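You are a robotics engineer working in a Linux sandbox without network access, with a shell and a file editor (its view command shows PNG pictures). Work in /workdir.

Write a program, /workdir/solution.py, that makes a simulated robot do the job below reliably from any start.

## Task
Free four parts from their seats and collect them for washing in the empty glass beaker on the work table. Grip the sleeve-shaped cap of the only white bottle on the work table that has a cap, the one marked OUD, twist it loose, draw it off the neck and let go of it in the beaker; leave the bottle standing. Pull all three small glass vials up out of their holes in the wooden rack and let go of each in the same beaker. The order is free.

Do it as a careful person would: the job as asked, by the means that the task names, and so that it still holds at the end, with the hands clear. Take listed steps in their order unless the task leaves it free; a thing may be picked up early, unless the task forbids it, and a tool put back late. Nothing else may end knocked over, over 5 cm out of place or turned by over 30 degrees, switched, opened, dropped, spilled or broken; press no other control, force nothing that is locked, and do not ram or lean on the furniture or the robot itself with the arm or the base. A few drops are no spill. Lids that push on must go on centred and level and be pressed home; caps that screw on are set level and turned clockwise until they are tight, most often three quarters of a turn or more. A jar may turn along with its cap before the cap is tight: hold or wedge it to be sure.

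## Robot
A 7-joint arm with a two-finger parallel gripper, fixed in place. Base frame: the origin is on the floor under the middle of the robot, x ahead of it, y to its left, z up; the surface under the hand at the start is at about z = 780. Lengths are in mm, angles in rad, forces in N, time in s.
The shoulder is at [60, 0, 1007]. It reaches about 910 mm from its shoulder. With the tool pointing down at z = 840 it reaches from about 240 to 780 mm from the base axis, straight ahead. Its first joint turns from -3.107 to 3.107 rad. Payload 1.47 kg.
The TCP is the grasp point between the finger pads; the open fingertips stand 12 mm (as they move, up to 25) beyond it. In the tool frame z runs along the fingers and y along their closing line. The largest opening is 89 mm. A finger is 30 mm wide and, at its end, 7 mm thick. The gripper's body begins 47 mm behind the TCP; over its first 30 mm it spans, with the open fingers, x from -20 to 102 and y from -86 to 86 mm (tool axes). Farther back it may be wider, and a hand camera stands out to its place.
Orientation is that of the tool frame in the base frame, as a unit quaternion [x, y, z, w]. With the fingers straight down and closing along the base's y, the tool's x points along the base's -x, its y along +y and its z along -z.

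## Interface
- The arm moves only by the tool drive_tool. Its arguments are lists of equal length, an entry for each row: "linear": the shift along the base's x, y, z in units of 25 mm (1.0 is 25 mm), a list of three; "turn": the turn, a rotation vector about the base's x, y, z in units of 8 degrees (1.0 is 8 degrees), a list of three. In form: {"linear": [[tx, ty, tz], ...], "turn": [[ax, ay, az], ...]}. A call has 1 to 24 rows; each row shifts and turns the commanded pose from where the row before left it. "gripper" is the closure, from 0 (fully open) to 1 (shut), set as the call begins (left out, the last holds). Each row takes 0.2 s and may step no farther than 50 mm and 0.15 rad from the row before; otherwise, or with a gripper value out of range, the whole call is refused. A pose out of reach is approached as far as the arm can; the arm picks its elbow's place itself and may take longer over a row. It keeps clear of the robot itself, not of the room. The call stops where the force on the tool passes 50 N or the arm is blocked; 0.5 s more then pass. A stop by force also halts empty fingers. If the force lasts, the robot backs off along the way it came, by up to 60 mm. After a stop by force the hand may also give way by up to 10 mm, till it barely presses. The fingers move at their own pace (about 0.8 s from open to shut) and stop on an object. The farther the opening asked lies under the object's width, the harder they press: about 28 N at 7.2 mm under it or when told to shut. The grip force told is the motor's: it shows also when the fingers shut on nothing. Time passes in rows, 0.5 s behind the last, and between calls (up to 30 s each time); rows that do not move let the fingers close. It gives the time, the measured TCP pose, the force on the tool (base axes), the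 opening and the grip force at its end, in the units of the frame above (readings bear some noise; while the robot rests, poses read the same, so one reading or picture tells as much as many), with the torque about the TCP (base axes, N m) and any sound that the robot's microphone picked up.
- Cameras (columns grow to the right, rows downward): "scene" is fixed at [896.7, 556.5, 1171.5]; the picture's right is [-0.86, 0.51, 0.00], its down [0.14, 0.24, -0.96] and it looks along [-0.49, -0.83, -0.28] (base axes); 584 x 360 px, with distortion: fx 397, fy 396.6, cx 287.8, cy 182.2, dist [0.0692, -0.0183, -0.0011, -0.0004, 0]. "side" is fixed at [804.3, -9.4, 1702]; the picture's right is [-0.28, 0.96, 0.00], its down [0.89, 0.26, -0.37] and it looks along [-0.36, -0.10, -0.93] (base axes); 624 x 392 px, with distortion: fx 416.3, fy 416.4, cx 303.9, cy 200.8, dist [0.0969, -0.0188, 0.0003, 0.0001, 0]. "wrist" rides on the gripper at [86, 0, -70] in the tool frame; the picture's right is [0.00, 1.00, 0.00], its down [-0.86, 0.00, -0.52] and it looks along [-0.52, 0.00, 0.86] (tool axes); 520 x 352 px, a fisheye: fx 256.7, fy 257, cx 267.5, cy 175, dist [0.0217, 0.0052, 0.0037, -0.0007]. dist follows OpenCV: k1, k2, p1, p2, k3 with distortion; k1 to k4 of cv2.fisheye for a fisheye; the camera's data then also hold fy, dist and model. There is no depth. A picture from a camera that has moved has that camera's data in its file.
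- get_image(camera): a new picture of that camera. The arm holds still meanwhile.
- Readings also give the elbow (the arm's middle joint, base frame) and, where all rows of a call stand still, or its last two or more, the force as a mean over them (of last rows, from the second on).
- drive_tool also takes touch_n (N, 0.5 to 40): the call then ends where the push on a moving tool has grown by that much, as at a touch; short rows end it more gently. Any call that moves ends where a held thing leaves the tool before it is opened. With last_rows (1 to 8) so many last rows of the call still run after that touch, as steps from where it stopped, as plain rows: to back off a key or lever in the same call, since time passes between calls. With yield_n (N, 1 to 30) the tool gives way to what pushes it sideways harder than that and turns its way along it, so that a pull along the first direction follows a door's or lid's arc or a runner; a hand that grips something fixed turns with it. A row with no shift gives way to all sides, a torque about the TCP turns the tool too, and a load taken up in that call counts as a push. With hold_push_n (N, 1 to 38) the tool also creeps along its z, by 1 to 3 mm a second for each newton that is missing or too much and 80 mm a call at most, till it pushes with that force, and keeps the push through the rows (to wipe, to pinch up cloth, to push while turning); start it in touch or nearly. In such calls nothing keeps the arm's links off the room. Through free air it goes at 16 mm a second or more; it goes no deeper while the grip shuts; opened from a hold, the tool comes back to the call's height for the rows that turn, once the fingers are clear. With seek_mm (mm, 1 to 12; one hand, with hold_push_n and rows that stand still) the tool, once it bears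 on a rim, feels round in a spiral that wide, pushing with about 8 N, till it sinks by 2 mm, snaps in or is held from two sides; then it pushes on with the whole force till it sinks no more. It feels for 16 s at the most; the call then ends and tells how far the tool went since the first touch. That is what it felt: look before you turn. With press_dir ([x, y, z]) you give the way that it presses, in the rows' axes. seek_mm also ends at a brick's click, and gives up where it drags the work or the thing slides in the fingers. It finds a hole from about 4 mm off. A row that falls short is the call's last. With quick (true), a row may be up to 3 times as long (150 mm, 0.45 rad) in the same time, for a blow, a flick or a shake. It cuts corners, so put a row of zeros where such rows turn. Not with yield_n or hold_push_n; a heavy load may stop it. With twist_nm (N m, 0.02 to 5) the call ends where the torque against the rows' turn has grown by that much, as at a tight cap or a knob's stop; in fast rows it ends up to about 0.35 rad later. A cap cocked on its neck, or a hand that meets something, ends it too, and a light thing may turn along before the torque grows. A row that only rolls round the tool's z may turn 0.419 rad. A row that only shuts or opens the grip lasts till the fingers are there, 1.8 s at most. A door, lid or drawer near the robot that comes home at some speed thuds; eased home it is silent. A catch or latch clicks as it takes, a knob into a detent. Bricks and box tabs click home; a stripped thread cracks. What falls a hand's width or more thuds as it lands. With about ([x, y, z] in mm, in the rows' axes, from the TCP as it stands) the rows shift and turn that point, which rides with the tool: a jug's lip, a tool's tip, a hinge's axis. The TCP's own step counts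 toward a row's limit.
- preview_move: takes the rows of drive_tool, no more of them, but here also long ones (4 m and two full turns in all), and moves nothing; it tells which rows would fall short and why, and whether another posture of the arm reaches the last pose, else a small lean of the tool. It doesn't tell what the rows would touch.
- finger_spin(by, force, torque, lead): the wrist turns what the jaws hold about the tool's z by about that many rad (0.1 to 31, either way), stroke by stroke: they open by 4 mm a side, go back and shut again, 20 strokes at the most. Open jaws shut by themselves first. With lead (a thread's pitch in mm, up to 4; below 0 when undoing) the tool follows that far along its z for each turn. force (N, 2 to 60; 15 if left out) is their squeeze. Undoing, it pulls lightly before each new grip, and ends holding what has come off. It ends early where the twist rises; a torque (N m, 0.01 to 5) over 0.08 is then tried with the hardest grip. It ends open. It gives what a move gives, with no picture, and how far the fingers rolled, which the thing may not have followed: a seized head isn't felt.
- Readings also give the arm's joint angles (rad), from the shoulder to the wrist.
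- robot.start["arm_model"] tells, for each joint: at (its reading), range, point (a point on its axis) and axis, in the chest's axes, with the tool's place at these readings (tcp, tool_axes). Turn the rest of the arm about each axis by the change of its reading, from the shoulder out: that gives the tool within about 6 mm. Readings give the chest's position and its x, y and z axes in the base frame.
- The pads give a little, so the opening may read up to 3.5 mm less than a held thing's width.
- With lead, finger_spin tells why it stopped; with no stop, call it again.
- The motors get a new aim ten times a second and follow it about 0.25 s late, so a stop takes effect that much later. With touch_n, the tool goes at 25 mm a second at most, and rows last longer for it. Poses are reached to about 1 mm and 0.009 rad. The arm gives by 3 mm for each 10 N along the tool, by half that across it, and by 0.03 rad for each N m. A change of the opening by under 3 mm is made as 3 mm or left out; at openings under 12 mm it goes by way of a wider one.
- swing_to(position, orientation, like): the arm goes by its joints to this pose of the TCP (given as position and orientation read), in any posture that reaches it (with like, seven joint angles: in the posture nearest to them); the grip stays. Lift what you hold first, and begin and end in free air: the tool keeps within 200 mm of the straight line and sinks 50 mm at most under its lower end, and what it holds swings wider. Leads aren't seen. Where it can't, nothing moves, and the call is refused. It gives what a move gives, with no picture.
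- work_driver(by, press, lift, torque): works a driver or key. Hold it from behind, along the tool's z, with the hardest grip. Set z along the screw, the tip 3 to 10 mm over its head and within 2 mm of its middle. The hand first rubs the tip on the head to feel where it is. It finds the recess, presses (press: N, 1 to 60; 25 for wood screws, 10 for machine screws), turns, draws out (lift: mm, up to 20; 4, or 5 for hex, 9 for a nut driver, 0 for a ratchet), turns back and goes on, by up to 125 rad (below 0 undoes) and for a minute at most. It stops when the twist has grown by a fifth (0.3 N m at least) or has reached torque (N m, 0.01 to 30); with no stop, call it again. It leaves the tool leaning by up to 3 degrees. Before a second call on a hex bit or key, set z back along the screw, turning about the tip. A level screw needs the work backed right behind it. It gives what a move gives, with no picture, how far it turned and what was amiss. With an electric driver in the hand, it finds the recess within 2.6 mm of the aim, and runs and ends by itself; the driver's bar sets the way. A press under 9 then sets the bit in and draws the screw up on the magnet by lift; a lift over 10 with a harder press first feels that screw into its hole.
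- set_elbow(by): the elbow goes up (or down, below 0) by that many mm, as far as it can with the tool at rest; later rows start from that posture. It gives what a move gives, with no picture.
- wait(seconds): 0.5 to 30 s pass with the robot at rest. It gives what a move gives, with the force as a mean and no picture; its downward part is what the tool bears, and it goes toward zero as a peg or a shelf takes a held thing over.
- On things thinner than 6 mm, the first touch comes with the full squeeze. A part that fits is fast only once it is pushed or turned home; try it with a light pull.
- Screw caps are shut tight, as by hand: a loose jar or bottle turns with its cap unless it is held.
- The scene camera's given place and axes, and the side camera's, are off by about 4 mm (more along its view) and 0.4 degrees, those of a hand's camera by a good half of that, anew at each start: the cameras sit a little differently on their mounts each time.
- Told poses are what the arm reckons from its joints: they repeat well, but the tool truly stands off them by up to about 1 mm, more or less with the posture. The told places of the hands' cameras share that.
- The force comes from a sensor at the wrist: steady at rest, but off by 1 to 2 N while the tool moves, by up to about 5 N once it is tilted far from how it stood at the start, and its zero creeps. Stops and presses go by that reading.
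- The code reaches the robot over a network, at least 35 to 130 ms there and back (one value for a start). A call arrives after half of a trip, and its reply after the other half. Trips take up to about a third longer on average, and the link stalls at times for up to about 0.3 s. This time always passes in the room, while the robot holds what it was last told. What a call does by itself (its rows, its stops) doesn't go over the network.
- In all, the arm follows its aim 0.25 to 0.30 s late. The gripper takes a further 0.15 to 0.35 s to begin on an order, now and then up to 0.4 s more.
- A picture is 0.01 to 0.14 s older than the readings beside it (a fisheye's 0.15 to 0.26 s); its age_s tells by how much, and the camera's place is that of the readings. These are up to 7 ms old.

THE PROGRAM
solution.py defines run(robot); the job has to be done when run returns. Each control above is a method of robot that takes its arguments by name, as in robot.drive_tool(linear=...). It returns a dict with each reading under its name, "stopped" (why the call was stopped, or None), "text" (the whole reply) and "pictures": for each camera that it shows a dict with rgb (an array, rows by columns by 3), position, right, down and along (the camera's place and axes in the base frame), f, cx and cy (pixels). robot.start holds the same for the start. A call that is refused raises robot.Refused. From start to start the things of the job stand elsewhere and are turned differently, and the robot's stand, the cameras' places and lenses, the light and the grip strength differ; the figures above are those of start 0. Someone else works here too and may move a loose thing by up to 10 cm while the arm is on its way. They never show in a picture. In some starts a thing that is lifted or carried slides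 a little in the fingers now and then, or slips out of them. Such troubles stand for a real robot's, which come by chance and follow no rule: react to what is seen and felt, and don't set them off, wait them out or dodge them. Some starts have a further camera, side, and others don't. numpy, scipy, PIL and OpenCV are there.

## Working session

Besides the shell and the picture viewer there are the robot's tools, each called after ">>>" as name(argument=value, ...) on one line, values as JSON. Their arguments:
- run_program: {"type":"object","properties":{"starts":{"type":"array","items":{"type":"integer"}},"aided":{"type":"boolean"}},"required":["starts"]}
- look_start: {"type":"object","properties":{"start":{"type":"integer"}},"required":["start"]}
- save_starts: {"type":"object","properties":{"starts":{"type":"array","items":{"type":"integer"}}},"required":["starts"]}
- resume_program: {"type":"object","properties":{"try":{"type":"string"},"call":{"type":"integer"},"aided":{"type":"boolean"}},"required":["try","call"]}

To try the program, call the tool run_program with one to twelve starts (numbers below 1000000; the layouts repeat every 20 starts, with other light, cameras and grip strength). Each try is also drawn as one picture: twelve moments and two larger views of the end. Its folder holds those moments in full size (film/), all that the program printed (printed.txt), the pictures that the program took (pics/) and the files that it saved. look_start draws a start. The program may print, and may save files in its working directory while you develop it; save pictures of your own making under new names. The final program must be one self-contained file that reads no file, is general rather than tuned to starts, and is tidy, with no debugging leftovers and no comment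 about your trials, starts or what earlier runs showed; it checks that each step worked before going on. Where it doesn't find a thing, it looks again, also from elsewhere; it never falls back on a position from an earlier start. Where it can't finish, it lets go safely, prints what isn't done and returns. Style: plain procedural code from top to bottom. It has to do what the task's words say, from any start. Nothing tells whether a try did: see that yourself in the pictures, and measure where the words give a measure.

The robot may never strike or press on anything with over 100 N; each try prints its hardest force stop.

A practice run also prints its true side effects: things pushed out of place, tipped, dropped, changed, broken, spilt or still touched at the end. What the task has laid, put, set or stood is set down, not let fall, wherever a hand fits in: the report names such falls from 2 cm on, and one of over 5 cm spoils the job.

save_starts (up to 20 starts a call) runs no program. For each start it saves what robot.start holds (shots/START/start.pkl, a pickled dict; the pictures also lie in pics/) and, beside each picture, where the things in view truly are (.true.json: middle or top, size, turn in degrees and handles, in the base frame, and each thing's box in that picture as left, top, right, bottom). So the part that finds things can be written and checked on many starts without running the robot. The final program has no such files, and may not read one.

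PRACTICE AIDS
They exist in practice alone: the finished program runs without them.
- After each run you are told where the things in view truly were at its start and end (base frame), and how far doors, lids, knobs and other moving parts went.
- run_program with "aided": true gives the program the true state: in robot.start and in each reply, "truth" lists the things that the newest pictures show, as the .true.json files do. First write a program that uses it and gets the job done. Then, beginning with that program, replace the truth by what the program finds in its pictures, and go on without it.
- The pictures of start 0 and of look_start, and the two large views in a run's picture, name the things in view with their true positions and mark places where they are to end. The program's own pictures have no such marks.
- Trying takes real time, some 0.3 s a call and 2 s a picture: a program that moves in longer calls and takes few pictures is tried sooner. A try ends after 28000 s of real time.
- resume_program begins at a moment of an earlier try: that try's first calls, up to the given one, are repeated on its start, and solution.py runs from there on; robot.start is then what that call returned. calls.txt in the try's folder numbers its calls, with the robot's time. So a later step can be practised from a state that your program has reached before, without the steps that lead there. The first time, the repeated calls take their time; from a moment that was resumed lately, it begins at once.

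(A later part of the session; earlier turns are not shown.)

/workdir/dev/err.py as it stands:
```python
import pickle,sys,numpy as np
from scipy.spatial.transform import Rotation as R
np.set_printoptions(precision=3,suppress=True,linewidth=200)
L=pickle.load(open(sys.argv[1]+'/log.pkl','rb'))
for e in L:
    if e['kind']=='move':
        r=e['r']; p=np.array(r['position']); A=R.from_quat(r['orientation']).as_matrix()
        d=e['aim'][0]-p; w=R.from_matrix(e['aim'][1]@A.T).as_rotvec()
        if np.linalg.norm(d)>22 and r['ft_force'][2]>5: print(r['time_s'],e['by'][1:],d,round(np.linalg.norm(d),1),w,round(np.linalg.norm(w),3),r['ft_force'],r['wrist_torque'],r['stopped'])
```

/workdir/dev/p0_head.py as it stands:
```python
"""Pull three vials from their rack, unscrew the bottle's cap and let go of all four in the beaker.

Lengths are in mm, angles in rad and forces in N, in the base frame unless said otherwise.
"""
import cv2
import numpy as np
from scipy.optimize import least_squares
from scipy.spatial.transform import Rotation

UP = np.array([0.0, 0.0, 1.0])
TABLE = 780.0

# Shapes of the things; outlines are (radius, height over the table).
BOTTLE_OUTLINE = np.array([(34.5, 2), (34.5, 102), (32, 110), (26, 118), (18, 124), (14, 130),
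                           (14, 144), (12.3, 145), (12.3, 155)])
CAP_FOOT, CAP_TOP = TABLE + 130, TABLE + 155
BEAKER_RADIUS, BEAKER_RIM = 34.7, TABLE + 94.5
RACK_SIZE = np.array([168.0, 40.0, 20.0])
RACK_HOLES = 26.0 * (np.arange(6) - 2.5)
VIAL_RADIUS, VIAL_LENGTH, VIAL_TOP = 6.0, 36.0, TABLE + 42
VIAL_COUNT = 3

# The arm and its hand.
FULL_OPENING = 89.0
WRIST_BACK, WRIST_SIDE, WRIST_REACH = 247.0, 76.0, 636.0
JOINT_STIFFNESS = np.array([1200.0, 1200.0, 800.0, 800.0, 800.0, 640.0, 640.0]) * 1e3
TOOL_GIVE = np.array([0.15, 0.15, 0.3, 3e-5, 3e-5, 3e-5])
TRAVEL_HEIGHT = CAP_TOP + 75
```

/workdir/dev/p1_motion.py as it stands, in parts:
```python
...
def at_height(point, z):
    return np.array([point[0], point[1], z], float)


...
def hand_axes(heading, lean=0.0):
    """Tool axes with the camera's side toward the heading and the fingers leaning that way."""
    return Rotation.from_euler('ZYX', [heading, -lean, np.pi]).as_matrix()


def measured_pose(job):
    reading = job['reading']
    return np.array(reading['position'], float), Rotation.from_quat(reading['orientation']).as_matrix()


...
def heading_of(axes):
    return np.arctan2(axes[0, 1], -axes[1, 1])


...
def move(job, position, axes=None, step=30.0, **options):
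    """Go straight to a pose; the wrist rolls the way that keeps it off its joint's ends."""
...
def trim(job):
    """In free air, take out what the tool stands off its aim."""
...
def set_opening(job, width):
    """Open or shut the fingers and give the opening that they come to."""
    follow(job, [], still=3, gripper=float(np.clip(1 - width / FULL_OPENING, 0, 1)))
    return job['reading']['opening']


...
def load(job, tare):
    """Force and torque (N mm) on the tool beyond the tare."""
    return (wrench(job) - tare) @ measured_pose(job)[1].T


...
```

>>> run_program(starts=[5,14,16,3,12,25], aided=true)

```text
start 5: the program ran to its end; ended at 48 s after 29 calls; force stops 0; side effects: none; picture: runs/016_start5/film.png
truly, at the start (base frame, mm): perfume stock bottle middle [716.0, 281.0, 853.0], turned 72.0 degrees; beaker top [514.0, -123.0, 784.0], turned 84.0 degrees; glass vial middle [625.0, 200.0, 804.0], turned 90.0 degrees; glass vial middle [703.0, 200.0, 804.0], turned 90.0 degrees; glass vial middle [677.0, 200.0, 804.0], turned 90.0 degrees; lab beaker middle [514.0, -125.0, 827.0], turned 84.0 degrees
truly, at the end (base frame, mm): perfume stock bottle middle [718.0, 284.0, 853.0], turned 111.0 degrees; beaker top [514.0, -123.0, 784.0], turned 84.0 degrees; glass vial middle [625.0, 200.0, 804.0], turned 90.0 degrees; glass vial middle [703.0, 200.0, 804.0], turned 90.0 degrees; glass vial middle [677.0, 200.0, 804.0], turned 90.0 degrees; bottle cap middle [718.0, 284.0, 922.0], turned 111.0 degrees; vial rack middle [690.0, 200.0, 790.0], turned 0.0 degrees; cleaning cloth middle [954.0, 215.0, 784.0], its own corners [[901.0, 291.0, 785.0], [873.0, 174.0, 783.0], [1006.0, 140.0, 784.0], [1033.0, 254.0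, 786.0]], 98% lying open; vial stopper middle [945.0, -14.0, 785.0], turned -127.0 degrees; vial stopper middle [950.0, -12.0, 788.0], turned -173.0 degrees; vial stopper middle [944.0, -21.0, 794.0], turned -130.0 degrees; vial stopper middle [963.0, -12.0, 788.0], turned -118.0 degrees; vial stopper middle [975.0, -2.0, 797.0], turned 11.0 degrees; cotton bud middle [1057.0, 146.0, 782.0], turned -132.0 degrees; vial stopper middle [978.0, 11.0, 785.0], turned -65.0 degrees; vial stopper middle [955.0, -4.0, 794.0], turned -103.0 degrees
lean 25.0 [716. 281.] grip 26.1 28.2
press [ 0.54  1.01 15.22] cop [ -6. -13.] tw -36 z 936.9 h 0.8 cap 72.0 bot 72.0 0 
press [-0.38 -0.54 29.28] cop [-1. -1.] tw -12 z 936.9 h 0.8 cap 72.0 bot 72.0 0 
press [-0.33 -0.51 29.31] cop [-1. -2.] tw -12 z 936.8 h 0.8 cap 72.0 bot 72.0 0 
hold [-1.03 -0.61 37.38] cop [-1.  1.] tw -2 z 936.9 h 0.7 cap 72.0 bot 72.0 0 stopped in row 8: the arm was blocked; the commanded pose is now the measured one
hold [-2.05 -0.74 17.22] cop [10. -3.] tw 139 z 936.6 h 2.2 cap 73.0 bot 72.0 0 
hold [-2.24 -0.11 32.34] cop [ 4. -6.] tw 205 z 936.2 h 3.7 cap 73.0 bot 72.0 0 
hold [-1.86 -0.3   2.65] cop [39. -4.] tw 25 z 935.9 h 5.4 cap 73.0 bot 73.0 0 stopped in row 3: the arm was blocked (hand on something outside); the commanded pose is now the measured one
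hold [ 0.64  0.92 17.26] cop [-27. -23.] tw 110 z 935.7 h 7.1 cap 75.0 bot 74.0 0 
hold [-3.67  0.32 32.16] cop [  3. -19.] tw 311 z 935.4 h 8.4 cap 76.0 bot 76.0 0 
hold [-1.59 -0.37  2.86] cop [ 20. -29.] tw 46 z 935.5 h 10.0 cap 78.0 bot 78.0 0 stopped in row 3: the arm was blocked (hand on something outside); the commanded pose is now the measured one
hold [-1.95  0.26 18.17] cop [ -8. -28.] tw 160 z 935.6 h 15.6 cap 83.0 bot 83.0 0 
hold [-5.61 -1.62 32.07] cop [12. -8.] tw 306 z 935.4 h 20.8 cap 89.0 bot 89.0 0 
hold [-1.79 -0.41  3.37] cop [ 13. -39.] tw 51 z 935.3 h 26.3 cap 94.0 bot 94.0 0 stopped in row 3: the arm was blocked; the commanded pose is now the measured one
hold [-2.76  0.   18.68] cop [  1. -22.] tw 198 z 935.4 h 31.6 cap 99.0 bot 99.0 0 
hold [-3.33 -0.89 32.79] cop [ 0. -7.] tw 358 z 935.1 h 37.1 cap 105.0 bot 105.0 0 
hold [-1.62 -0.8   2.78] cop [24. -3.] tw 4 z 935.4 h 42.7 cap 111.0 bot 110.0 0 stopped in row 3: the arm was blocked; the commanded pose is now the measured one
unload [ 0.08 -0.2  -0.2 ] cop [4. 8.] tw -7 z 936.1 h 42.7 cap 111.0 bot 111.0 0

start 14: the program ran to its end; ended at 48 s after 30 calls; force stops 0; side effects: none; picture: runs/016_start14/film.png
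truly, at the start (base frame, mm): perfume stock bottle middle [801.0, -96.0, 853.0], turned 29.0 degrees; beaker top [521.0, -209.0, 784.0], turned 39.0 degrees; glass vial middle [625.0, 150.0, 804.0], turned 90.0 degrees; glass vial middle [703.0, 150.0, 804.0], turned 90.0 degrees; glass vial middle [677.0, 150.0, 804.0], turned 90.0 degrees
truly, at the end (base frame, mm): perfume stock bottle middle [805.0, -98.0, 853.0], turned 68.0 degrees; beaker top [521.0, -209.0, 784.0], turned 39.0 degrees; glass vial middle [625.0, 150.0, 804.0], turned 90.0 degrees; glass vial middle [703.0, 150.0, 804.0], turned 90.0 degrees; glass vial middle [677.0, 150.0, 804.0], turned 90.0 degrees; bottle cap middle [805.0, -98.0, 922.0], turned 76.0 degrees; taped carton middle [961.0, -230.0, 894.0], turned -90.0 degrees; vial stopper middle [944.0, -70.0, 794.0], turned -130.0 degrees; vial stopper middle [944.0, -66.0, 789.0], turned -145.0 degrees; vial stopper middle [945.0, -75.0, 788.0], turned -4.0 degrees; vial stopper middle [945.0, -64.0, 785.0], turned -127.0 degrees; vial stopper middle [957.0, -106.0, 788.0], turned -111.0 degrees; vial stopper middle [965.0, -89.0, 798.0], turned -152.0 degrees; vial stopper middle [956.0, -81.0, 787.0], turned -124.0 degrees; vial stopper middle [968.0, -112.0, 789.0], turned -92.0 degrees; vial stopper middle [953.0, -100.0, 785.0], turned -36.0 degrees
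lean 35.0 [801. -96.] grip 26.9 28.2
press [-0.77 -0.41 15.03] cop [15. 13.] tw -25 z 937.6 h -30.2 cap 29.0 bot 29.0 0 
press [ 0.08  0.58 29.42] cop [3. 3.] tw 33 z 937.5 h -30.1 cap 29.0 bot 29.0 0 
press [-0.45  0.64 30.5 ] cop [-4.  4.] tw -38 z 937.7 h -30.1 cap 29.0 bot 29.0 0 stopped in row 4: the arm was blocked; the commanded pose is now the measured one
hold [-4.    0.59 30.22] cop [14.  2.] tw -28 z 937.1 h -30.1 cap 29.0 bot 29.0 0 stopped in row 8: the arm was blocked; the commanded pose is now the measured one
hold [-1.49  0.35 18.5 ] cop [-2.  2.] tw 187 z 936.9 h -28.8 cap 31.0 bot 30.0 0 
hold [-3.69  0.73 31.98] cop [11. -2.] tw 255 z 936.5 h -27.0 cap 33.0 bot 31.0 0 
hold [-2.19  0.11  3.48] cop [46.  5.] tw -25 z 936.5 h -25.8 cap 34.0 bot 32.0 0 stopped in row 3: the arm was blocked; the commanded pose is now the measured one
hold [-2.39  0.49 18.85] cop [ 8. -4.] tw 148 z 936.2 h -24.2 cap 36.0 bot 34.0 0 
hold [-2.19 -0.03 32.13] cop [ 4. -1.] tw 265 z 935.9 h -22.5 cap 38.0 bot 35.0 0 
hold [-1.9   0.35  3.03] cop [39.  0.] tw -31 z 935.9 h -21.1 cap 40.0 bot 35.0 0 stopped in row 3: the arm was blocked (hand on something outside); the commanded pose is now the measured one
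hold [-1.89  0.47 17.91] cop [ 6. -5.] tw 130 z 935.4 h -15.5 cap 46.0 bot 41.0 0 
hold [-2.39 -0.1  31.89] cop [ 2. -3.] tw 307 z 935.3 h -10.4 cap 51.0 bot 47.0 0 
hold [-2.37 -0.08  3.09] cop [53. -7.] tw 19 z 935.5 h -4.6 cap 57.0 bot 52.0 0 stopped in row 3: the arm was blocked (hand on something outside); the commanded pose is now the measured one
hold [-0.55 -0.35 18.27] cop [-6. -1.] tw 132 z 935.0 h 1.0 cap 64.0 bot 58.0 0 
hold [-2.72 -0.92 33.46] cop [9. 0.] tw 246 z 934.7 h 6.3 cap 69.0 bot 64.0 0 
hold [-2.28 -1.39  2.95] cop [50. 41.] tw -68 z 934.5 h 11.7 cap 75.0 bot 66.0 0 stopped in row 3: the arm was blocked (hand on something outside); the commanded pose is now the measured one
unload [-0.3  -0.29 -0.65] cop [17. 30.] tw -89 z 935.3 h 11.7 cap 75.0 bot 67.0 0

start 16: the program ran to its end; ended at 45 s after 30 calls; force stops 0; side effects: none; picture: runs/016_start16/film.png
truly, at the start (base frame, mm): perfume stock bottle middle [576.0, -152.0, 853.0], turned -58.0 degrees; beaker top [658.0, -274.0, 784.0], turned 15.0 degrees; glass vial middle [653.0, 50.0, 804.0], turned 90.0 degrees; bottle cap middle [576.0, -152.0, 922.0], turned -58.0 degrees; vial rack middle [640.0, 50.0, 790.0], turned 0.0 degrees
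truly, at the end (base frame, mm): perfume stock bottle middle [576.0, -152.0, 853.0], turned -57.0 degrees; beaker top [658.0, -274.0, 784.0], turned 15.0 degrees; glass vial middle [575.0, 50.0, 804.0], turned 90.0 degrees; glass vial middle [653.0, 50.0, 804.0], turned 90.0 degrees; glass vial middle [627.0, 50.0, 804.0], turned 90.0 degrees; bottle cap middle [576.0, -152.0, 923.0], turned -18.0 degrees; lab beaker middle [656.0, -275.0, 827.0], turned 15.0 degrees; vial rack middle [640.0, 50.0, 790.0], turned 0.0 degrees; vial stopper middle [894.0, -171.0, 794.0], turned -130.0 degrees; vial stopper middle [895.0, -164.0, 785.0], turned -127.0 degrees; vial stopper middle [894.0, -166.0, 789.0], turned -145.0 degrees; vial stopper middle [895.0, -175.0, 788.0], turned -4.0 degrees; vial stopper middle [900.0, -162.0, 788.0], turned -173.0 degrees; vial stopper middle [906.0, -206.0, 788.0], turned -111.0 degrees; vial stopper middle [905.0, -181.0, 787.0], turned -124.0 degrees; vial stopper middle [903.0, -200.0, 785.0], turned -36.0 degrees
lean 0.0 [ 576. -152.] grip 26.1 27.8
press [-0.35 -1.37 15.46] cop [ 4. 10.] tw -11 z 936.3 h -39.4 cap -58.0 bot -58.0 0 
press [-0.11 -0.2  29.18] cop [-1. -0.] tw -10 z 936.3 h -39.3 cap -58.0 bot -58.0 0 
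press [-0.74  0.05 30.72] cop [ 2. -1.] tw -30 z 936.3 h -39.3 cap -58.0 bot -58.0 0 
hold [-0.12 -1.22 38.63] cop [-0.  3.] tw -240 z 935.1 h -38.9 cap -59.0 bot -58.0 0 
hold [ 0.22  0.4  39.29] cop [-2. -4.] tw 110 z 934.8 h -37.9 cap -58.0 bot -59.0 0 
hold [-0.48 -0.6  39.89] cop [1. 0.] tw 200 z 934.4 h -36.5 cap -58.0 bot -58.0 0 
hold [-0.18 -0.3  39.89] cop [-0. -1.] tw 330 z 934.1 h -35.2 cap -57.0 bot -58.0 0 
hold [-0.48 -0.8  40.19] cop [2. 4.] tw 320 z 934.1 h -33.2 cap -56.0 bot -58.0 0 
hold [ 0.22  0.1  39.89] cop [0. 1.] tw 320 z 934.0 h -31.7 cap -54.0 bot -58.0 0 
hold [ 0.02  0.4  39.99] cop [ 1. -1.] tw 330 z 934.0 h -29.7 cap -53.0 bot -57.0 0 
hold [ 1.22  0.41 38.49] cop [-4. -3.] tw 280 z 934.0 h -23.9 cap -47.0 bot -57.0 0 
hold [-0.68 -1.19 40.39] cop [2. 4.] tw 210 z 934.0 h -18.1 cap -41.0 bot -57.0 0 
hold [ 0.32 -1.09 38.89] cop [-2.  2.] tw 150 z 934.0 h -12.2 cap -35.0 bot -57.0 0 
hold [ 1.32  0.21 38.59] cop [-5. -2.] tw 80 z 934.1 h -6.5 cap -30.0 bot -57.0 0 
hold [-0.28 -0.59 40.39] cop [ 0. -0.] tw 60 z 934.1 h -0.6 cap -24.0 bot -57.0 0 
hold [ 0.12 -0.89 38.89] cop [0. 0.] tw 70 z 934.2 h 5.2 cap -18.0 bot -57.0 0 
unload [-0.73  0.02  2.38] cop [22. -5.] tw -10 z 934.3 h 5.0 cap -18.0 bot -57.0 0

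start 3: the program ran to its end; ended at 44 s after 31 calls; force stops 0; side effects: none; picture: runs/016_start3/film.png
truly, at the start (base frame, mm): perfume stock bottle middle [471.0, 83.0, 853.0], turned 120.0 degrees; beaker top [615.0, -275.0, 784.0], turned 15.0 degrees; glass vial middle [525.0, 250.0, 804.0], turned 90.0 degrees; glass vial middle [603.0, 250.0, 804.0], turned 90.0 degrees; glass vial middle [577.0, 250.0, 804.0], turned 90.0 degrees; bottle cap middle [471.0, 83.0, 922.0], turned 120.0 degrees; vial rack middle [590.0, 250.0, 790.0], turned 0.0 degrees
truly, at the end (base frame, mm): perfume stock bottle middle [470.0, 82.0, 853.0], turned 163.0 degrees; beaker top [615.0, -275.0, 784.0], turned 15.0 degrees; glass vial middle [525.0, 250.0, 804.0], turned 90.0 degrees; glass vial middle [603.0, 250.0, 804.0], turned 90.0 degrees; glass vial middle [577.0, 250.0, 804.0], turned 90.0 degrees; bottle cap middle [470.0, 82.0, 922.0], turned 163.0 degrees; vial rack middle [590.0, 250.0, 790.0], turned 0.0 degrees; vial stopper middle [844.0, 29.0, 794.0], turned -130.0 degrees; lab beaker middle [613.0, -276.0, 827.0], turned 15.0 degrees; vial stopper middle [845.0, 36.0, 785.0], turned -127.0 degrees; vial stopper middle [844.0, 34.0, 789.0], turned -145.0 degrees; vial stopper middle [850.0, 38.0, 788.0], turned -173.0 degrees; vial stopper middle [845.0, 25.0, 788.0], turned -4.0 degrees; vial stopper middle [857.0, -6.0, 788.0], turned -111.0 degrees; vial stopper middle [863.0, 38.0, 788.0], turned -118.0 degrees; vial stopper middle [856.0, 19.0, 787.0], turned -124.0 degrees
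lean 0.0 [471.  83.] grip 27.5 28.1
press [-0.87  0.94 15.47] cop [ 6. -8.] tw 10 z 935.5 h -11.7 cap 120.0 bot 120.0 0 
press [ 0.46  0.03 28.77] cop [-2. -5.] tw -10 z 935.4 h -11.8 cap 120.0 bot 120.0 0 
press [-0.2  -0.16 30.57] cop [-0. -2.] tw -10 z 935.4 h -11.8 cap 120.0 bot 120.0 0 
hold [ 1.17 -0.32 37.54] cop [-3.  2.] tw -30 z 931.1 h -11.4 cap 120.0 bot 120.0 0 
hold [ 0.87  0.66 39.7 ] cop [-4. -3.] tw 460 z 931.1 h -10.9 cap 120.0 bot 120.0 0 
hold [-0.32 -0.24 41.4 ] cop [-1.  1.] tw 449 z 931.1 h -8.9 cap 122.0 bot 122.0 0 
hold [-0.12  1.46 41.  ] cop [-1. -6.] tw 451 z 931.1 h -7.3 cap 124.0 bot 124.0 0 
hold [-0.42  0.16 40.9 ] cop [-0. -2.] tw 430 z 931.1 h -5.5 cap 126.0 bot 126.0 0 
hold [-0.71 -0.14 41.  ] cop [1. 0.] tw 439 z 931.1 h -3.8 cap 127.0 bot 127.0 0 
hold [ 0.39 -0.04 39.2 ] cop [-3.  0.] tw 420 z 931.1 h -2.1 cap 129.0 bot 129.0 0 
hold [-2.69 -0.34 41.8 ] cop [8. 2.] tw 429 z 931.1 h 3.7 cap 135.0 bot 135.0 0 
hold [-0.38 -0.24 41.3 ] cop [-0.  1.] tw 390 z 930.9 h 9.2 cap 140.0 bot 140.0 0 
hold [-0.46 -0.04 41.4 ] cop [-1. -1.] tw 520 z 930.9 h 15.1 cap 146.0 bot 146.0 0 
hold [ 0.25  0.17 39.2 ] cop [-2. -3.] tw 459 z 930.9 h 20.6 cap 152.0 bot 151.0 0 
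hold [-0.44 -0.83 41.4 ] cop [0. 1.] tw 459 z 930.9 h 26.5 cap 157.0 bot 157.0 0 
hold [-0.42 -0.62 41.2 ] cop [1. 1.] tw 470 z 931.1 h 32.2 cap 163.0 bot 163.0 0 
unload [-0.77  0.17  0.84] cop [13.  0.] tw -9 z 931.4 h 32.0 cap 163.0 bot 163.0 0

start 12: the program ran to its end; ended at 41 s after 29 calls; force stops 0; side effects: none; picture: runs/016_start12/film.png
truly, at the start (base frame, mm): perfume stock bottle middle [387.0, 103.0, 853.0], turned 79.0 degrees; beaker top [596.0, -18.0, 784.0], turned 27.0 degrees; glass vial middle [475.0, 200.0, 804.0], turned 90.0 degrees; glass vial middle [553.0, 200.0, 804.0], turned 90.0 degrees; glass vial middle [527.0, 200.0, 804.0], turned 90.0 degrees; bottle cap middle [387.0, 103.0, 922.0], turned 79.0 degrees
truly, at the end (base frame, mm): perfume stock bottle middle [385.0, 104.0, 853.0], turned 121.0 degrees; beaker top [596.0, -18.0, 784.0], turned 27.0 degrees; glass vial middle [475.0, 200.0, 804.0], turned 90.0 degrees; glass vial middle [553.0, 200.0, 804.0], turned 90.0 degrees; glass vial middle [527.0, 200.0, 804.0], turned 90.0 degrees; bottle cap middle [385.0, 104.0, 922.0], turned 121.0 degrees; vial rack middle [540.0, 200.0, 790.0], turned 0.0 degrees; lab beaker middle [594.0, -19.0, 827.0], turned 27.0 degrees
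lean 0.0 [387. 103.] grip 27.6 27.8
press [-0.49  1.25 14.78] cop [  3. -15.] tw 11 z 935.9 h -5.5 cap 79.0 bot 79.0 0 
press [-0.41 -0.74 29.52] cop [1. 3.] tw -10 z 935.8 h -5.5 cap 79.0 bot 79.0 0 
press [-0.03  0.98 30.95] cop [-2. -7.] tw 11 z 935.9 h -5.5 cap 79.0 bot 79.0 0 
hold [ 2.22 -0.03 37.75] cop [-8. -3.] tw -50 z 931.6 h -5.4 cap 79.0 bot 79.0 0 
hold [ 1.91  0.63 39.58] cop [-9. -8.] tw 401 z 931.5 h -4.2 cap 80.0 bot 80.0 0 
hold [-1.2   0.93 42.48] cop [ 2. -8.] tw 451 z 931.5 h -3.0 cap 81.0 bot 81.0 0 
hold [-2.4  -1.07 42.98] cop [ 6. -2.] tw 448 z 931.4 h -1.4 cap 82.0 bot 82.0 0 
hold [ 1.   -0.17 41.78] cop [-6. -5.] tw 440 z 931.5 h 0.5 cap 84.0 bot 84.0 0 
hold [-1.71 -0.47 41.68] cop [ 5. -3.] tw 429 z 931.5 h 2.3 cap 86.0 bot 85.0 0 
hold [ 1.59  0.33 39.98] cop [-7. -6.] tw 421 z 931.5 h 4.1 cap 87.0 bot 87.0 0 
hold [-1.32 -0.77 41.58] cop [ 4. -2.] tw 488 z 931.5 h 9.6 cap 93.0 bot 92.0 0 
hold [ 1.16  0.72 40.18] cop [-5. -5.] tw 402 z 931.5 h 15.6 cap 99.0 bot 99.0 0 
hold [-1.35 -1.28 41.48] cop [4. 1.] tw 468 z 931.5 h 21.2 cap 104.0 bot 104.0 0 
hold [-0.96  1.11 41.18] cop [ 2. -7.] tw 432 z 931.5 h 26.9 cap 110.0 bot 110.0 0 
hold [ 0.23 -1.89 40.88] cop [1. 1.] tw 427 z 931.5 h 32.6 cap 116.0 bot 115.0 0 
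hold [-2.48  0.3  42.28] cop [10. -6.] tw 440 z 931.5 h 38.6 cap 121.0 bot 121.0 0 
unload [ 0.61 -1.13  2.35] cop [-2. 28.] tw 7 z 931.8 h 38.6 cap 121.0 bot 121.0 0

start 25: the program ran to its end; ended at 50 s after 30 calls; force stops 0; side effects: none; picture: runs/016_start25/film.png
truly, at the start (base frame, mm): perfume stock bottle middle [716.0, 281.0, 853.0], turned 72.0 degrees; beaker top [514.0, -123.0, 784.0], turned 84.0 degrees; glass vial middle [677.0, 200.0, 804.0], turned 90.0 degrees; bottle cap middle [716.0, 281.0, 922.0], turned 72.0 degrees
truly, at the end (base frame, mm): perfume stock bottle middle [718.0, 285.0, 853.0], turned 110.0 degrees; beaker top [514.0, -123.0, 784.0], turned 84.0 degrees; glass vial middle [625.0, 200.0, 804.0], turned 90.0 degrees; glass vial middle [703.0, 200.0, 804.0], turned 90.0 degrees; glass vial middle [677.0, 200.0, 804.0], turned 90.0 degrees; bottle cap middle [718.0, 285.0, 922.0], turned 110.0 degrees; vial rack middle [690.0, 200.0, 790.0], turned 0.0 degrees; cleaning cloth middle [954.0, 215.0, 784.0], its own corners [[901.0, 291.0, 785.0], [873.0, 174.0, 783.0], [1006.0, 140.0, 784.0], [1033.0, 254.0, 786.0]], 98% lying open; vial stopper middle [945.0, -14.0, 785.0], turned -127.0 degrees; vial stopper middle [950.0, -12.0, 788.0], turned -173.0 degrees; vial stopper middle [944.0, -21.0, 794.0], turned -130.0 degrees; vial stopper middle [963.0, -12.0, 788.0], turned -118.0 degrees; vial stopper middle [975.0, -2.0, 797.0], turned 11.0 degrees; cotton bud middle [1057.0, 146.0, 782.0], turned -132.0 degrees; vial stopper middle [978.0, 11.0, 785.0], turned -65.0 degrees; vial stopper middle [955.0, -4.0, 794.0], turned -103.0 degrees
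lean 25.0 [716. 281.] grip 26.0 28.0
press [ 1.05 -0.01 15.22] cop [-7. -6.] tw 10 z 937.3 h 0.4 cap 72.0 bot 72.0 0 
press [-0.18 -0.37 29.21] cop [-0. -3.] tw 18 z 937.2 h 0.5 cap 72.0 bot 72.0 0 
press [-0.16 -1.07 30.28] cop [-0. -0.] tw 5 z 937.2 h 0.5 cap 72.0 bot 72.0 0 
hold [-1.47 -1.52 38.02] cop [-0.  4.] tw 13 z 936.9 h 0.7 cap 72.0 bot 72.0 0 stopped in row 8: the arm was blocked; the commanded pose is now the measured one
hold [-2.41 -0.28 17.74] cop [16. -7.] tw 169 z 936.7 h 2.1 cap 72.0 bot 72.0 0 
hold [-1.31 -0.77 31.94] cop [ 2. -2.] tw 248 z 936.0 h 3.8 cap 73.0 bot 72.0 0 
hold [-1.51 -0.67  2.34] cop [33. -1.] tw 39 z 935.9 h 5.2 cap 73.0 bot 73.0 0 stopped in row 3: the arm was blocked; the commanded pose is now the measured one
hold [-1.2  -0.86 17.95] cop [-6. -1.] tw 188 z 935.7 h 6.7 cap 75.0 bot 74.0 0 
hold [-1.39 -0.76 32.35] cop [-1. -3.] tw 309 z 935.3 h 8.2 cap 75.0 bot 75.0 0 
hold [-1.89 -0.65  3.55] cop [ 32. -15.] tw 50 z 935.4 h 9.8 cap 77.0 bot 76.0 0 stopped in row 3: the arm was blocked (hand on something outside); the commanded pose is now the measured one
hold [-0.89  0.96 18.25] cop [-15. -20.] tw 137 z 935.4 h 15.5 cap 83.0 bot 82.0 0 
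hold [-5.19 -0.73 32.45] cop [  7. -14.] tw 321 z 935.1 h 20.9 cap 88.0 bot 88.0 0 
hold [-1.4  -0.52  3.05] cop [  1. -29.] tw 32 z 935.2 h 26.6 cap 94.0 bot 93.0 0 stopped in row 3: the arm was blocked (hand on something outside); the commanded pose is now the measured one
hold [-2.6   0.09 18.66] cop [  2. -22.] tw 237 z 935.0 h 32.0 cap 99.0 bot 99.0 0 
hold [-2.9  -0.6  33.16] cop [-3. -7.] tw 384 z 934.8 h 37.4 cap 105.0 bot 104.0 0 
hold [-1.11 -1.09  2.86] cop [-6.  3.] tw 17 z 934.9 h 42.8 cap 110.0 bot 110.0 0 stopped in row 3: the arm was blocked; the commanded pose is now the measured one
unload [-0.24  0.34  0.27] cop [  0. -19.] tw 15 z 935.8 h 42.8 cap 110.0 bot 110.0 0
```

```bash
cd /workdir && cat runs/016_start3/calls.txt | head -16; cat runs/016_start14/trace.txt | head -3; cat > dev/x_prof.py <<'E'

def work(job):
    c = np.array([471., 83.])
    job['bottle'] = c
    axes = job['aim'][1]
    h = heading_of(axes); axes = hand_axes(h)
    for z in (955, 950, 947, 944, 940, 937, 935, 933, 931, 929, 927):
        set_opening(job, 50)
        move(job, at_height(c, z), axes, 3, touch_n=3); trim(job)
        print('z', job['reading']['position'], 'grip', set_opening(job, 0), job['reading']['position'], job['reading']['mean force'])
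        if z in (935, 931): job['robot'].get_image(camera='wrist')
    for w in (26, 29, 32, 36):
        set_opening(job, 50)
        move(job, at_height(c, 965), axes, 10); trim(job)
        set_opening(job, w)
        move(job, at_height(c, 920), axes, 2, touch_n=5)
        print('w', job['reading']['opening'], job['reading']['position'], job['reading']['ft_force'])
        move(job, at_height(c, job['aim'][0][2] + 3), axes, 10)

def run(robot):
    job = dict(robot=robot, reading=robot.start)
    job['shoulder'] = np.array([60., 0, 1007])
    job['aim'] = measured_pose(job)
    work(job)
E
cat dev/p0_head.py dev/p1_motion.py dev/p2_trace.py dev/x_prof.py > solution.py; python3 -c "import solution"
```

```text
1 2.2 s drive_tool
2 5.7 s drive_tool
3 5.8 s get_image
4 8.0 s drive_tool
5 9.3 s drive_tool
6 9.3 s get_image
7 12.0 s drive_tool
8 12.8 s drive_tool
9 12.9 s get_image
10 14.3 s drive_tool
11 15.9 s drive_tool
12 17.9 s drive_tool
13 19.9 s drive_tool
14 21.4 s drive_tool
15 23.6 s drive_tool
16 24.8 s drive_tool
swing refused
  ## ['follow', 'move', 'work'] 22.8 [795.8, -93.2, 937.7] 26.9 ['stopped in row 4: the arm was blocked; the commanded pose is now the measured one']
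  ## ['follow', 'work', 'run'] 25.5 [794.9, -93.2, 937.1] 26.9 ['stopped in row 8: the arm was blocked; the commanded pose is now the measured one']
```

>>> resume_program(try="016_start3", call=10, aided=true)

```text
start 3: the program ran to its end; ended at 103 s after 60 calls; force stops 0; side effects: none; picture: runs/017_start3/film.png
truly, at the start (base frame, mm): perfume stock bottle middle [471.0, 83.0, 853.0], turned 120.0 degrees; beaker top [615.0, -275.0, 784.0], turned 15.0 degrees; glass vial middle [525.0, 250.0, 804.0], turned 90.0 degrees; glass vial middle [603.0, 250.0, 804.0], turned 90.0 degrees; glass vial middle [577.0, 250.0, 804.0], turned 90.0 degrees; bottle cap middle [471.0, 83.0, 922.0], turned 120.0 degrees; vial rack middle [590.0, 250.0, 790.0], turned 0.0 degrees
truly, at the end (base frame, mm): perfume stock bottle middle [480.0, 115.0, 853.0], turned 122.0 degrees; beaker top [615.0, -275.0, 784.0], turned 15.0 degrees; glass vial middle [525.0, 250.0, 804.0], turned 90.0 degrees; glass vial middle [603.0, 250.0, 804.0], turned 90.0 degrees; glass vial middle [577.0, 250.0, 804.0], turned 90.0 degrees; bottle cap middle [480.0, 115.0, 922.0], turned 122.0 degrees; vial rack middle [590.0, 250.0, 790.0], turned 0.0 degrees; vial stopper middle [844.0, 29.0, 794.0], turned -130.0 degrees; vial stopper middle [845.0, 36.0, 785.0], turned -127.0 degrees; lab beaker middle [613.0, -276.0, 827.0], turned 15.0 degrees; vial stopper middle [844.0, 34.0, 789.0], turned -145.0 degrees; vial stopper middle [850.0, 38.0, 788.0], turned -173.0 degrees; vial stopper middle [857.0, -6.0, 788.0], turned -111.0 degrees; vial stopper middle [863.0, 38.0, 788.0], turned -118.0 degrees; vial stopper middle [852.0, 30.0, 791.0], turned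 -58.0 degrees; vial stopper middle [855.0, 46.0, 794.0], turned -103.0 degrees
z [470.5, 82.7, 955.2] grip 24.5 [470.4, 82.7, 954.8] [-0.08, 0.34, -0.23]
z [470.5, 83.0, 950.2] grip 24.5 [470.7, 82.9, 951.4] [-0.04, 0.17, 1.21]
z [470.5, 83.0, 947.1] grip 27.5 [470.4, 82.9, 947.1] [-0.12, -0.01, 0.07]
z [470.3, 82.8, 943.9] grip 27.5 [470.3, 82.8, 944.1] [-0.27, 0.06, 0.13]
z [471.2, 82.5, 939.8] grip 27.5 [470.5, 82.8, 939.7] [-0.06, -0.07, 0.09]
z [470.7, 83.1, 936.5] grip 27.5 [470.7, 83.1, 936.6] [-0.1, 0.33, 0.01]
z [470.8, 82.8, 934.2] grip 27.5 [470.9, 82.8, 934.4] [-0.31, 0.23, 0.16]
z [470.9, 82.9, 933.1] grip 27.5 [470.9, 82.8, 933.1] [-0.09, 0.04, 0.04]
z [471.8, 82.8, 930.8] grip 27.5 [471.7, 82.9, 931.3] [-0.28, -0.09, 1.22]
z [471.9, 83.1, 928.6] grip 27.5 [472.4, 83.2, 931.1] [0.35, -0.08, 1.96]
z [471.4, 83.6, 927.2] grip 27.5 [472.8, 83.4, 931.3] [-0.46, -0.15, 4.92]
w 26.5 [472.0, 83.0, 950.8] [-0.3, 0.1, 0.5]
w 29.2 [470.9, 83.5, 930.7] [-0.2, 0.1, 0.7]
!! MOVED perfume stock bottle [473.  84. 854.] [476.  97. 855.] at 88.5 [471.0, 82.6, 933.1]
!! MOVED perfume stock bottle [476.  97. 855.] [480. 115. 853.] at 90.0 [470.2, 82.2, 965.1]
w 32.4 [472.0, 83.9, 959.4] [0.3, 0.0, 0.9]
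w 36.4 [472.1, 83.3, 959.1] [-0.1, -0.3, 1.2]
```

```bash
cd /workdir && cat runs/017_start3/trace.txt; sed -n 52,75p runs/017_start3/calls.txt; ls runs/017_start3/film runs/017_start3/pics
```

```text
  ## ['follow', 'move', 'work'] 76.0 [472.0, 83.0, 950.8] 26.5 ["stopped in row 10: the force on the tool changed by as much as was asked; the commanded pose now lies on the row's line, as far along as the tool got"]
  ## ['follow', 'move', 'work'] 85.9 [470.9, 83.5, 930.7] 29.2 ["stopped in row 20: the force on the tool changed by as much as was asked; the commanded pose now lies on the row's line, as far along as the tool got"]
!! MOVED perfume stock bottle [473.  84. 854.] [476.  97. 855.] at 88.5 [471.0, 82.6, 933.1]
!! MOVED perfume stock bottle [476.  97. 855.] [480. 115. 853.] at 90.0 [470.2, 82.2, 965.1]
  ## ['follow', 'move', 'work'] 94.5 [472.0, 83.9, 959.4] 32.4 ["stopped in row 6: the force on the tool changed by as much as was asked; the commanded pose now lies on the row's line, as far along as the tool got"]
  ## ['follow', 'move', 'work'] 102.5 [472.1, 83.3, 959.1] 36.4 ["stopped in row 7: the force on the tool changed by as much as was asked; the commanded pose now lies on the row's line, as far along as the tool got"]
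52 76.0 s drive_tool
53 76.8 s drive_tool
54 78.4 s drive_tool
55 79.4 s drive_tool
56 81.2 s drive_tool
57 85.9 s drive_tool
58 86.9 s drive_tool
59 88.5 s drive_tool
60 90.0 s drive_tool
61 90.8 s drive_tool
62 92.6 s drive_tool
63 94.5 s drive_tool
64 95.5 s drive_tool
65 97.1 s drive_tool
66 97.9 s drive_tool
67 98.7 s drive_tool
68 100.5 s drive_tool
69 102.5 s drive_tool
70 103.3 s drive_tool
runs/017_start3/film:
00_0s.png
01_12s.png
02_17s.png
03_30s.png
04_42s.png
05_54s.png
06_59s.png
07_70s.png
08_81s.png
09_93s.png
10_98s.png
11_103s.png

runs/017_start3/pics:
042_wrist.json
042_wrist.png
053_wrist.json
053_wrist.png
```

View /workdir/runs/017_start3/film.png

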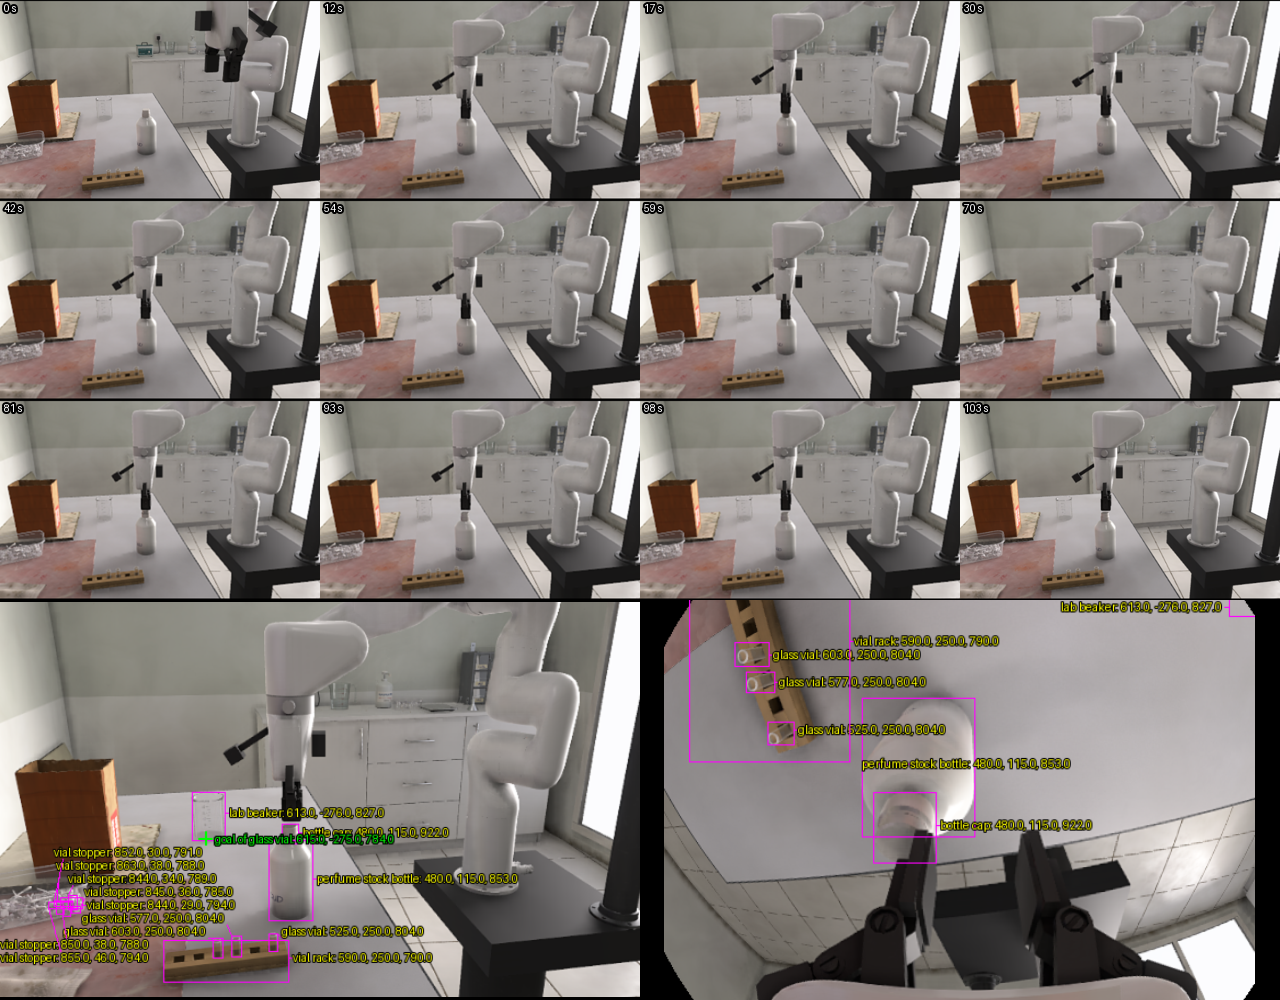

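```bash
cd /workdir && sed -i "s/ and r\['ft_force'\]\[2\]>5:/ and (r['ft_force'][2]>5 or r['stopped']):/" dev/err.py && for r in 015_start5 011_start2 016_start14 016_start5; do echo $r; python3 dev/err.py runs/$r | cut -c1-190 | head -16; done; python3 - <<'E'
import pickle
L=pickle.load(open('/workdir/runs/016_start14/log.pkl','rb'))
for e in L:
    if e['kind']=='move' and 18<e['r']['time_s']<27: print(e['r']['text']); print()
E
```

```text
015_start5
131.4 ['move', 'press'] [ -4.51   -3.019 -28.437] 29.0 [-0.014  0.035 -0.009] 0.039 [-1.1, 0.3, 30.2] [-0.01, -0.04, 0.03] None
133.3 ['move', 'press'] [ -5.35   -3.622 -35.013] 35.6 [-0.012  0.045 -0.006] 0.047 [-1.6, -0.1, 36.3] [-0.06, -0.04, 0.14] None
135.3 ['twist', 'work'] [ -5.716  -3.518 -31.513] 32.2 [-0.017  0.037  0.006] 0.041 [-2.4, -0.4, 32.9] [0.11, -0.17, -0.15] None
137.0 ['move', 'press'] [ -6.618  -4.004 -36.441] 37.3 [-0.022  0.045  0.001] 0.05 [-2.3, -0.7, 37.8] [0.06, -0.06, -0.07] None
139.6 ['twist', 'work'] [ -7.492  -4.023 -36.541] 37.5 [-0.02   0.043  0.004] 0.048 [-2.1, -1.1, 2.7] [0.08, 0.0, 0.05] stopped in row 7: the arm was blocked; the commanded pose is now the m
146.0 ['move', 'press'] [ -4.992  -3.159 -31.188] 31.7 [-0.018  0.034 -0.006] 0.039 [-5.6, -2.0, 33.8] [0.01, -0.03, -0.02] None
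147.6 ['move', 'press'] [ -6.223  -3.687 -35.582] 36.3 [-0.021  0.044 -0.008] 0.05 [-2.8, -0.8, 37.3] [-0.05, 0.02, 0.0] None
149.7 ['twist', 'work'] [ -7.057  -4.143 -35.682] 36.6 [-0.021  0.043  0.005] 0.048 [-0.6, -0.1, 37.5] [0.04, 0.0, -0.3] None
152.3 ['twist', 'work'] [ -7.511  -4.425 -35.782] 36.8 [-0.021  0.043  0.006] 0.048 [-2.0, -1.4, 3.2] [0.03, 0.11, 0.04] stopped in row 7: the arm was blocked; the commanded pose is now the 
011_start2
134.6 ['move', 'press'] [ -1.488  -2.308 -25.772] 25.9 [ 0.018  0.035 -0.012] 0.041 [0.4, 0.1, 27.9] [-0.11, -0.16, -0.13] None
136.4 ['move', 'press'] [ -2.078  -2.981 -32.961] 33.2 [ 0.024  0.05  -0.008] 0.056 [0.0, 0.4, 36.2] [-0.18, -0.25, -0.11] None
137.8 ['move', 'press'] [ -2.543  -3.099 -34.375] 34.6 [ 0.027  0.048 -0.007] 0.056 [0.1, 0.5, 37.3] [-0.21, -0.29, -0.11] None
139.2 ['move', 'press'] [ -2.882  -2.983 -34.918] 35.2 [ 0.027  0.049 -0.007] 0.057 [0.1, 0.5, 37.2] [-0.21, -0.3, -0.1] None
140.7 ['move', 'press'] [ -3.128  -2.902 -35.35 ] 35.6 [ 0.029  0.052 -0.007] 0.06 [1.9, -0.5, 38.3] [-0.2, -0.32, -0.11] None
142.8 ['twist', 'work'] [ -2.776  -2.708 -35.25 ] 35.5 [0.027 0.056 0.001] 0.062 [4.5, -0.9, 35.9] [-0.22, -0.45, -0.26] None
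144.8 ['twist', 'work'] [ -2.79   -2.426 -35.45 ] 35.6 [ 0.022  0.056 -0.008] 0.06 [3.0, -0.4, 34.7] [-0.13, -0.46, -0.17] None
146.7 ['move', 'press'] [ -3.574  -2.961 -38.27 ] 38.6 [ 0.023  0.059 -0.009] 0.064 [-0.4, -0.9, 2.3] [0.13, 0.16, -0.01] stopped in row 4: the arm was blocked; the commanded pose is now the
153.2 ['move', 'press'] [ -2.236  -2.6   -28.98 ] 29.2 [ 0.013  0.046 -0.01 ] 0.049 [-0.3, 1.1, 29.9] [0.03, -0.26, -0.05] None
155.0 ['move', 'press'] [ -2.905  -3.141 -35.613] 35.9 [ 0.015  0.058 -0.008] 0.06 [0.6, 1.9, 36.6] [0.02, -0.3, 0.01] None
157.0 ['twist', 'work'] [ -2.813  -2.938 -35.613] 35.8 [ 0.017  0.065 -0.006] 0.067 [1.5, 2.6, 36.1] [0.14, -0.39, 0.02] None
016_start14
20.8 ['move', 'work'] [ -6.759  -1.614 -34.589] 35.3 [ 0.003  0.051 -0.008] 0.052 [0.9, 0.5, 29.4] [0.08, -0.17, -0.04] None
22.8 ['move', 'work'] [ -7.47   -1.956 -35.517] 36.3 [ 0.002  0.05  -0.008] 0.051 [-0.8, -0.1, 2.3] [0.13, 0.13, 0.03] stopped in row 4: the arm was blocked; the commanded pose is now the me
016_start5
20.2 ['move', 'work'] [ -5.806  -2.261 -32.283] 32.9 [-0.024  0.043 -0.009] 0.05 [-0.7, -1.2, 30.4] [-0.02, -0.01, 0.06] None
21.6 ['move', 'work'] [ -5.903  -2.249 -32.887] 33.5 [-0.025  0.044 -0.009] 0.051 [-0.7, -1.2, 30.3] [-0.04, -0.02, 0.06] None
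24.4 ['work', 'run'] [ -6.396  -2.404 -32.943] 33.6 [-0.023  0.053 -0.008] 0.058 [-1.8, -1.3, 2.8] [0.01, 0.09, 0.05] stopped in row 8: the arm was blocked; the commanded pose is now the mea
time_s: 18.4
position: [795.5, -93.1, 937.6]
orientation: [0.921, -0.249, 0.29, 0.078]
ft_force: [-0.9, -0.7, 15.1]
mean force: [0.01, -0.58, 14.98]
wrist_torque: [0.09, -0.08, 0.01]
opening: 26.9
finger_force: 27.8
joint angles: [0.073, 0.637, -0.206, 1.477, -0.291, 0.501, 0.686]
elbow: [275.9, 4.9, 1212.1]
joints allow a turn about the tool's z of: [2.967, -4.014]
chest position: [-0.4, -0.0, 1007.0]
chest axes: [[1.0, 0.0, 0.0004], [0.0, 1.0, 0.0], [-0.0004, 0.0, 1.0]]

time_s: 20.8
position: [795.4, -93.1, 937.5]
orientation: [0.92, -0.248, 0.292, 0.078]
ft_force: [0.9, 0.5, 29.4]
mean force: [0.86, 0.41, 29.37]
wrist_torque: [0.08, -0.17, -0.04]
opening: 26.9
finger_force: 28.2
joint angles: [0.073, 0.637, -0.208, 1.478, -0.293, 0.499, 0.688]
elbow: [275.9, 4.9, 1212.1]
joints allow a turn about the tool's z of: [2.967, -4.014]
chest position: [-0.6, 0.0, 1007.2]
chest axes: [[1.0, 0.0, 0.0008], [0.0, 1.0, -0.0001], [-0.0008, 0.0001, 1.0]]

time_s: 22.8
position: [795.8, -93.2, 937.7]
orientation: [0.921, -0.248, 0.291, 0.078]
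ft_force: [-0.8, -0.1, 2.3]
mean force: [0.33, 0.47, 30.45]
wrist_torque: [0.13, 0.13, 0.03]
opening: 26.9
finger_force: 27.7
joint angles: [0.073, 0.635, -0.208, 1.478, -0.29, 0.499, 0.684]
elbow: [275.9, 4.9, 1212.1]
joints allow a turn about the tool's z of: [2.967, -4.014]
chest position: [-0.1, 0.1, 1006.9]
chest axes: [[1.0, 0.0, 0.0001], [0.0, 1.0, 0.0], [-0.0001, 0.0, 1.0]]
stops so far: 1
stopped in row 4: the arm was blocked; the commanded pose is now the measured one

time_s: 25.5
position: [794.9, -93.2, 937.1]
orientation: [0.914, -0.249, 0.312, 0.074]
ft_force: [-0.9, -0.1, 3.1]
mean force: [-3.22, 0.42, 30.2]
wrist_torque: [0.06, 0.12, 0.01]
opening: 26.9
finger_force: 28.1
joint angles: [0.096, 0.621, -0.239, 1.531, -0.311, 0.422, 0.723]
elbow: [271.9, 8.0, 1215.2]
joints allow a turn about the tool's z of: [2.967, -4.189]
chest position: [-0.1, 0.1, 1006.9]
chest axes: [[1.0, 0.0, 0.0001], [0.0, 1.0, 0.0], [-0.0001, 0.0, 1.0]]
stops so far: 2
stopped in row 8: the arm was blocked; the commanded pose is now the measured one

time_s: 26.7
position: [794.7, -93.4, 936.9]
orientation: [0.914, -0.239, 0.321, 0.071]
ft_force: [-0.7, 0.2, 18.5]
wrist_torque: [0.04, 0.25, -0.2]
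opening: 26.9
finger_force: 28.2
joint angles: [0.089, 0.616, -0.236, 1.553, -0.316, 0.382, 0.707]
elbow: [270.6, 6.0, 1217.1]
joints allow a turn about the tool's z of: [3.142, -4.189]
chest position: [-0.5, 0.2, 1006.9]
chest axes: [[1.0, 0.0, 0.0005], [0.0, 1.0, -0.0001], [-0.0005, 0.0001, 1.0]]
stops so far: 2
```

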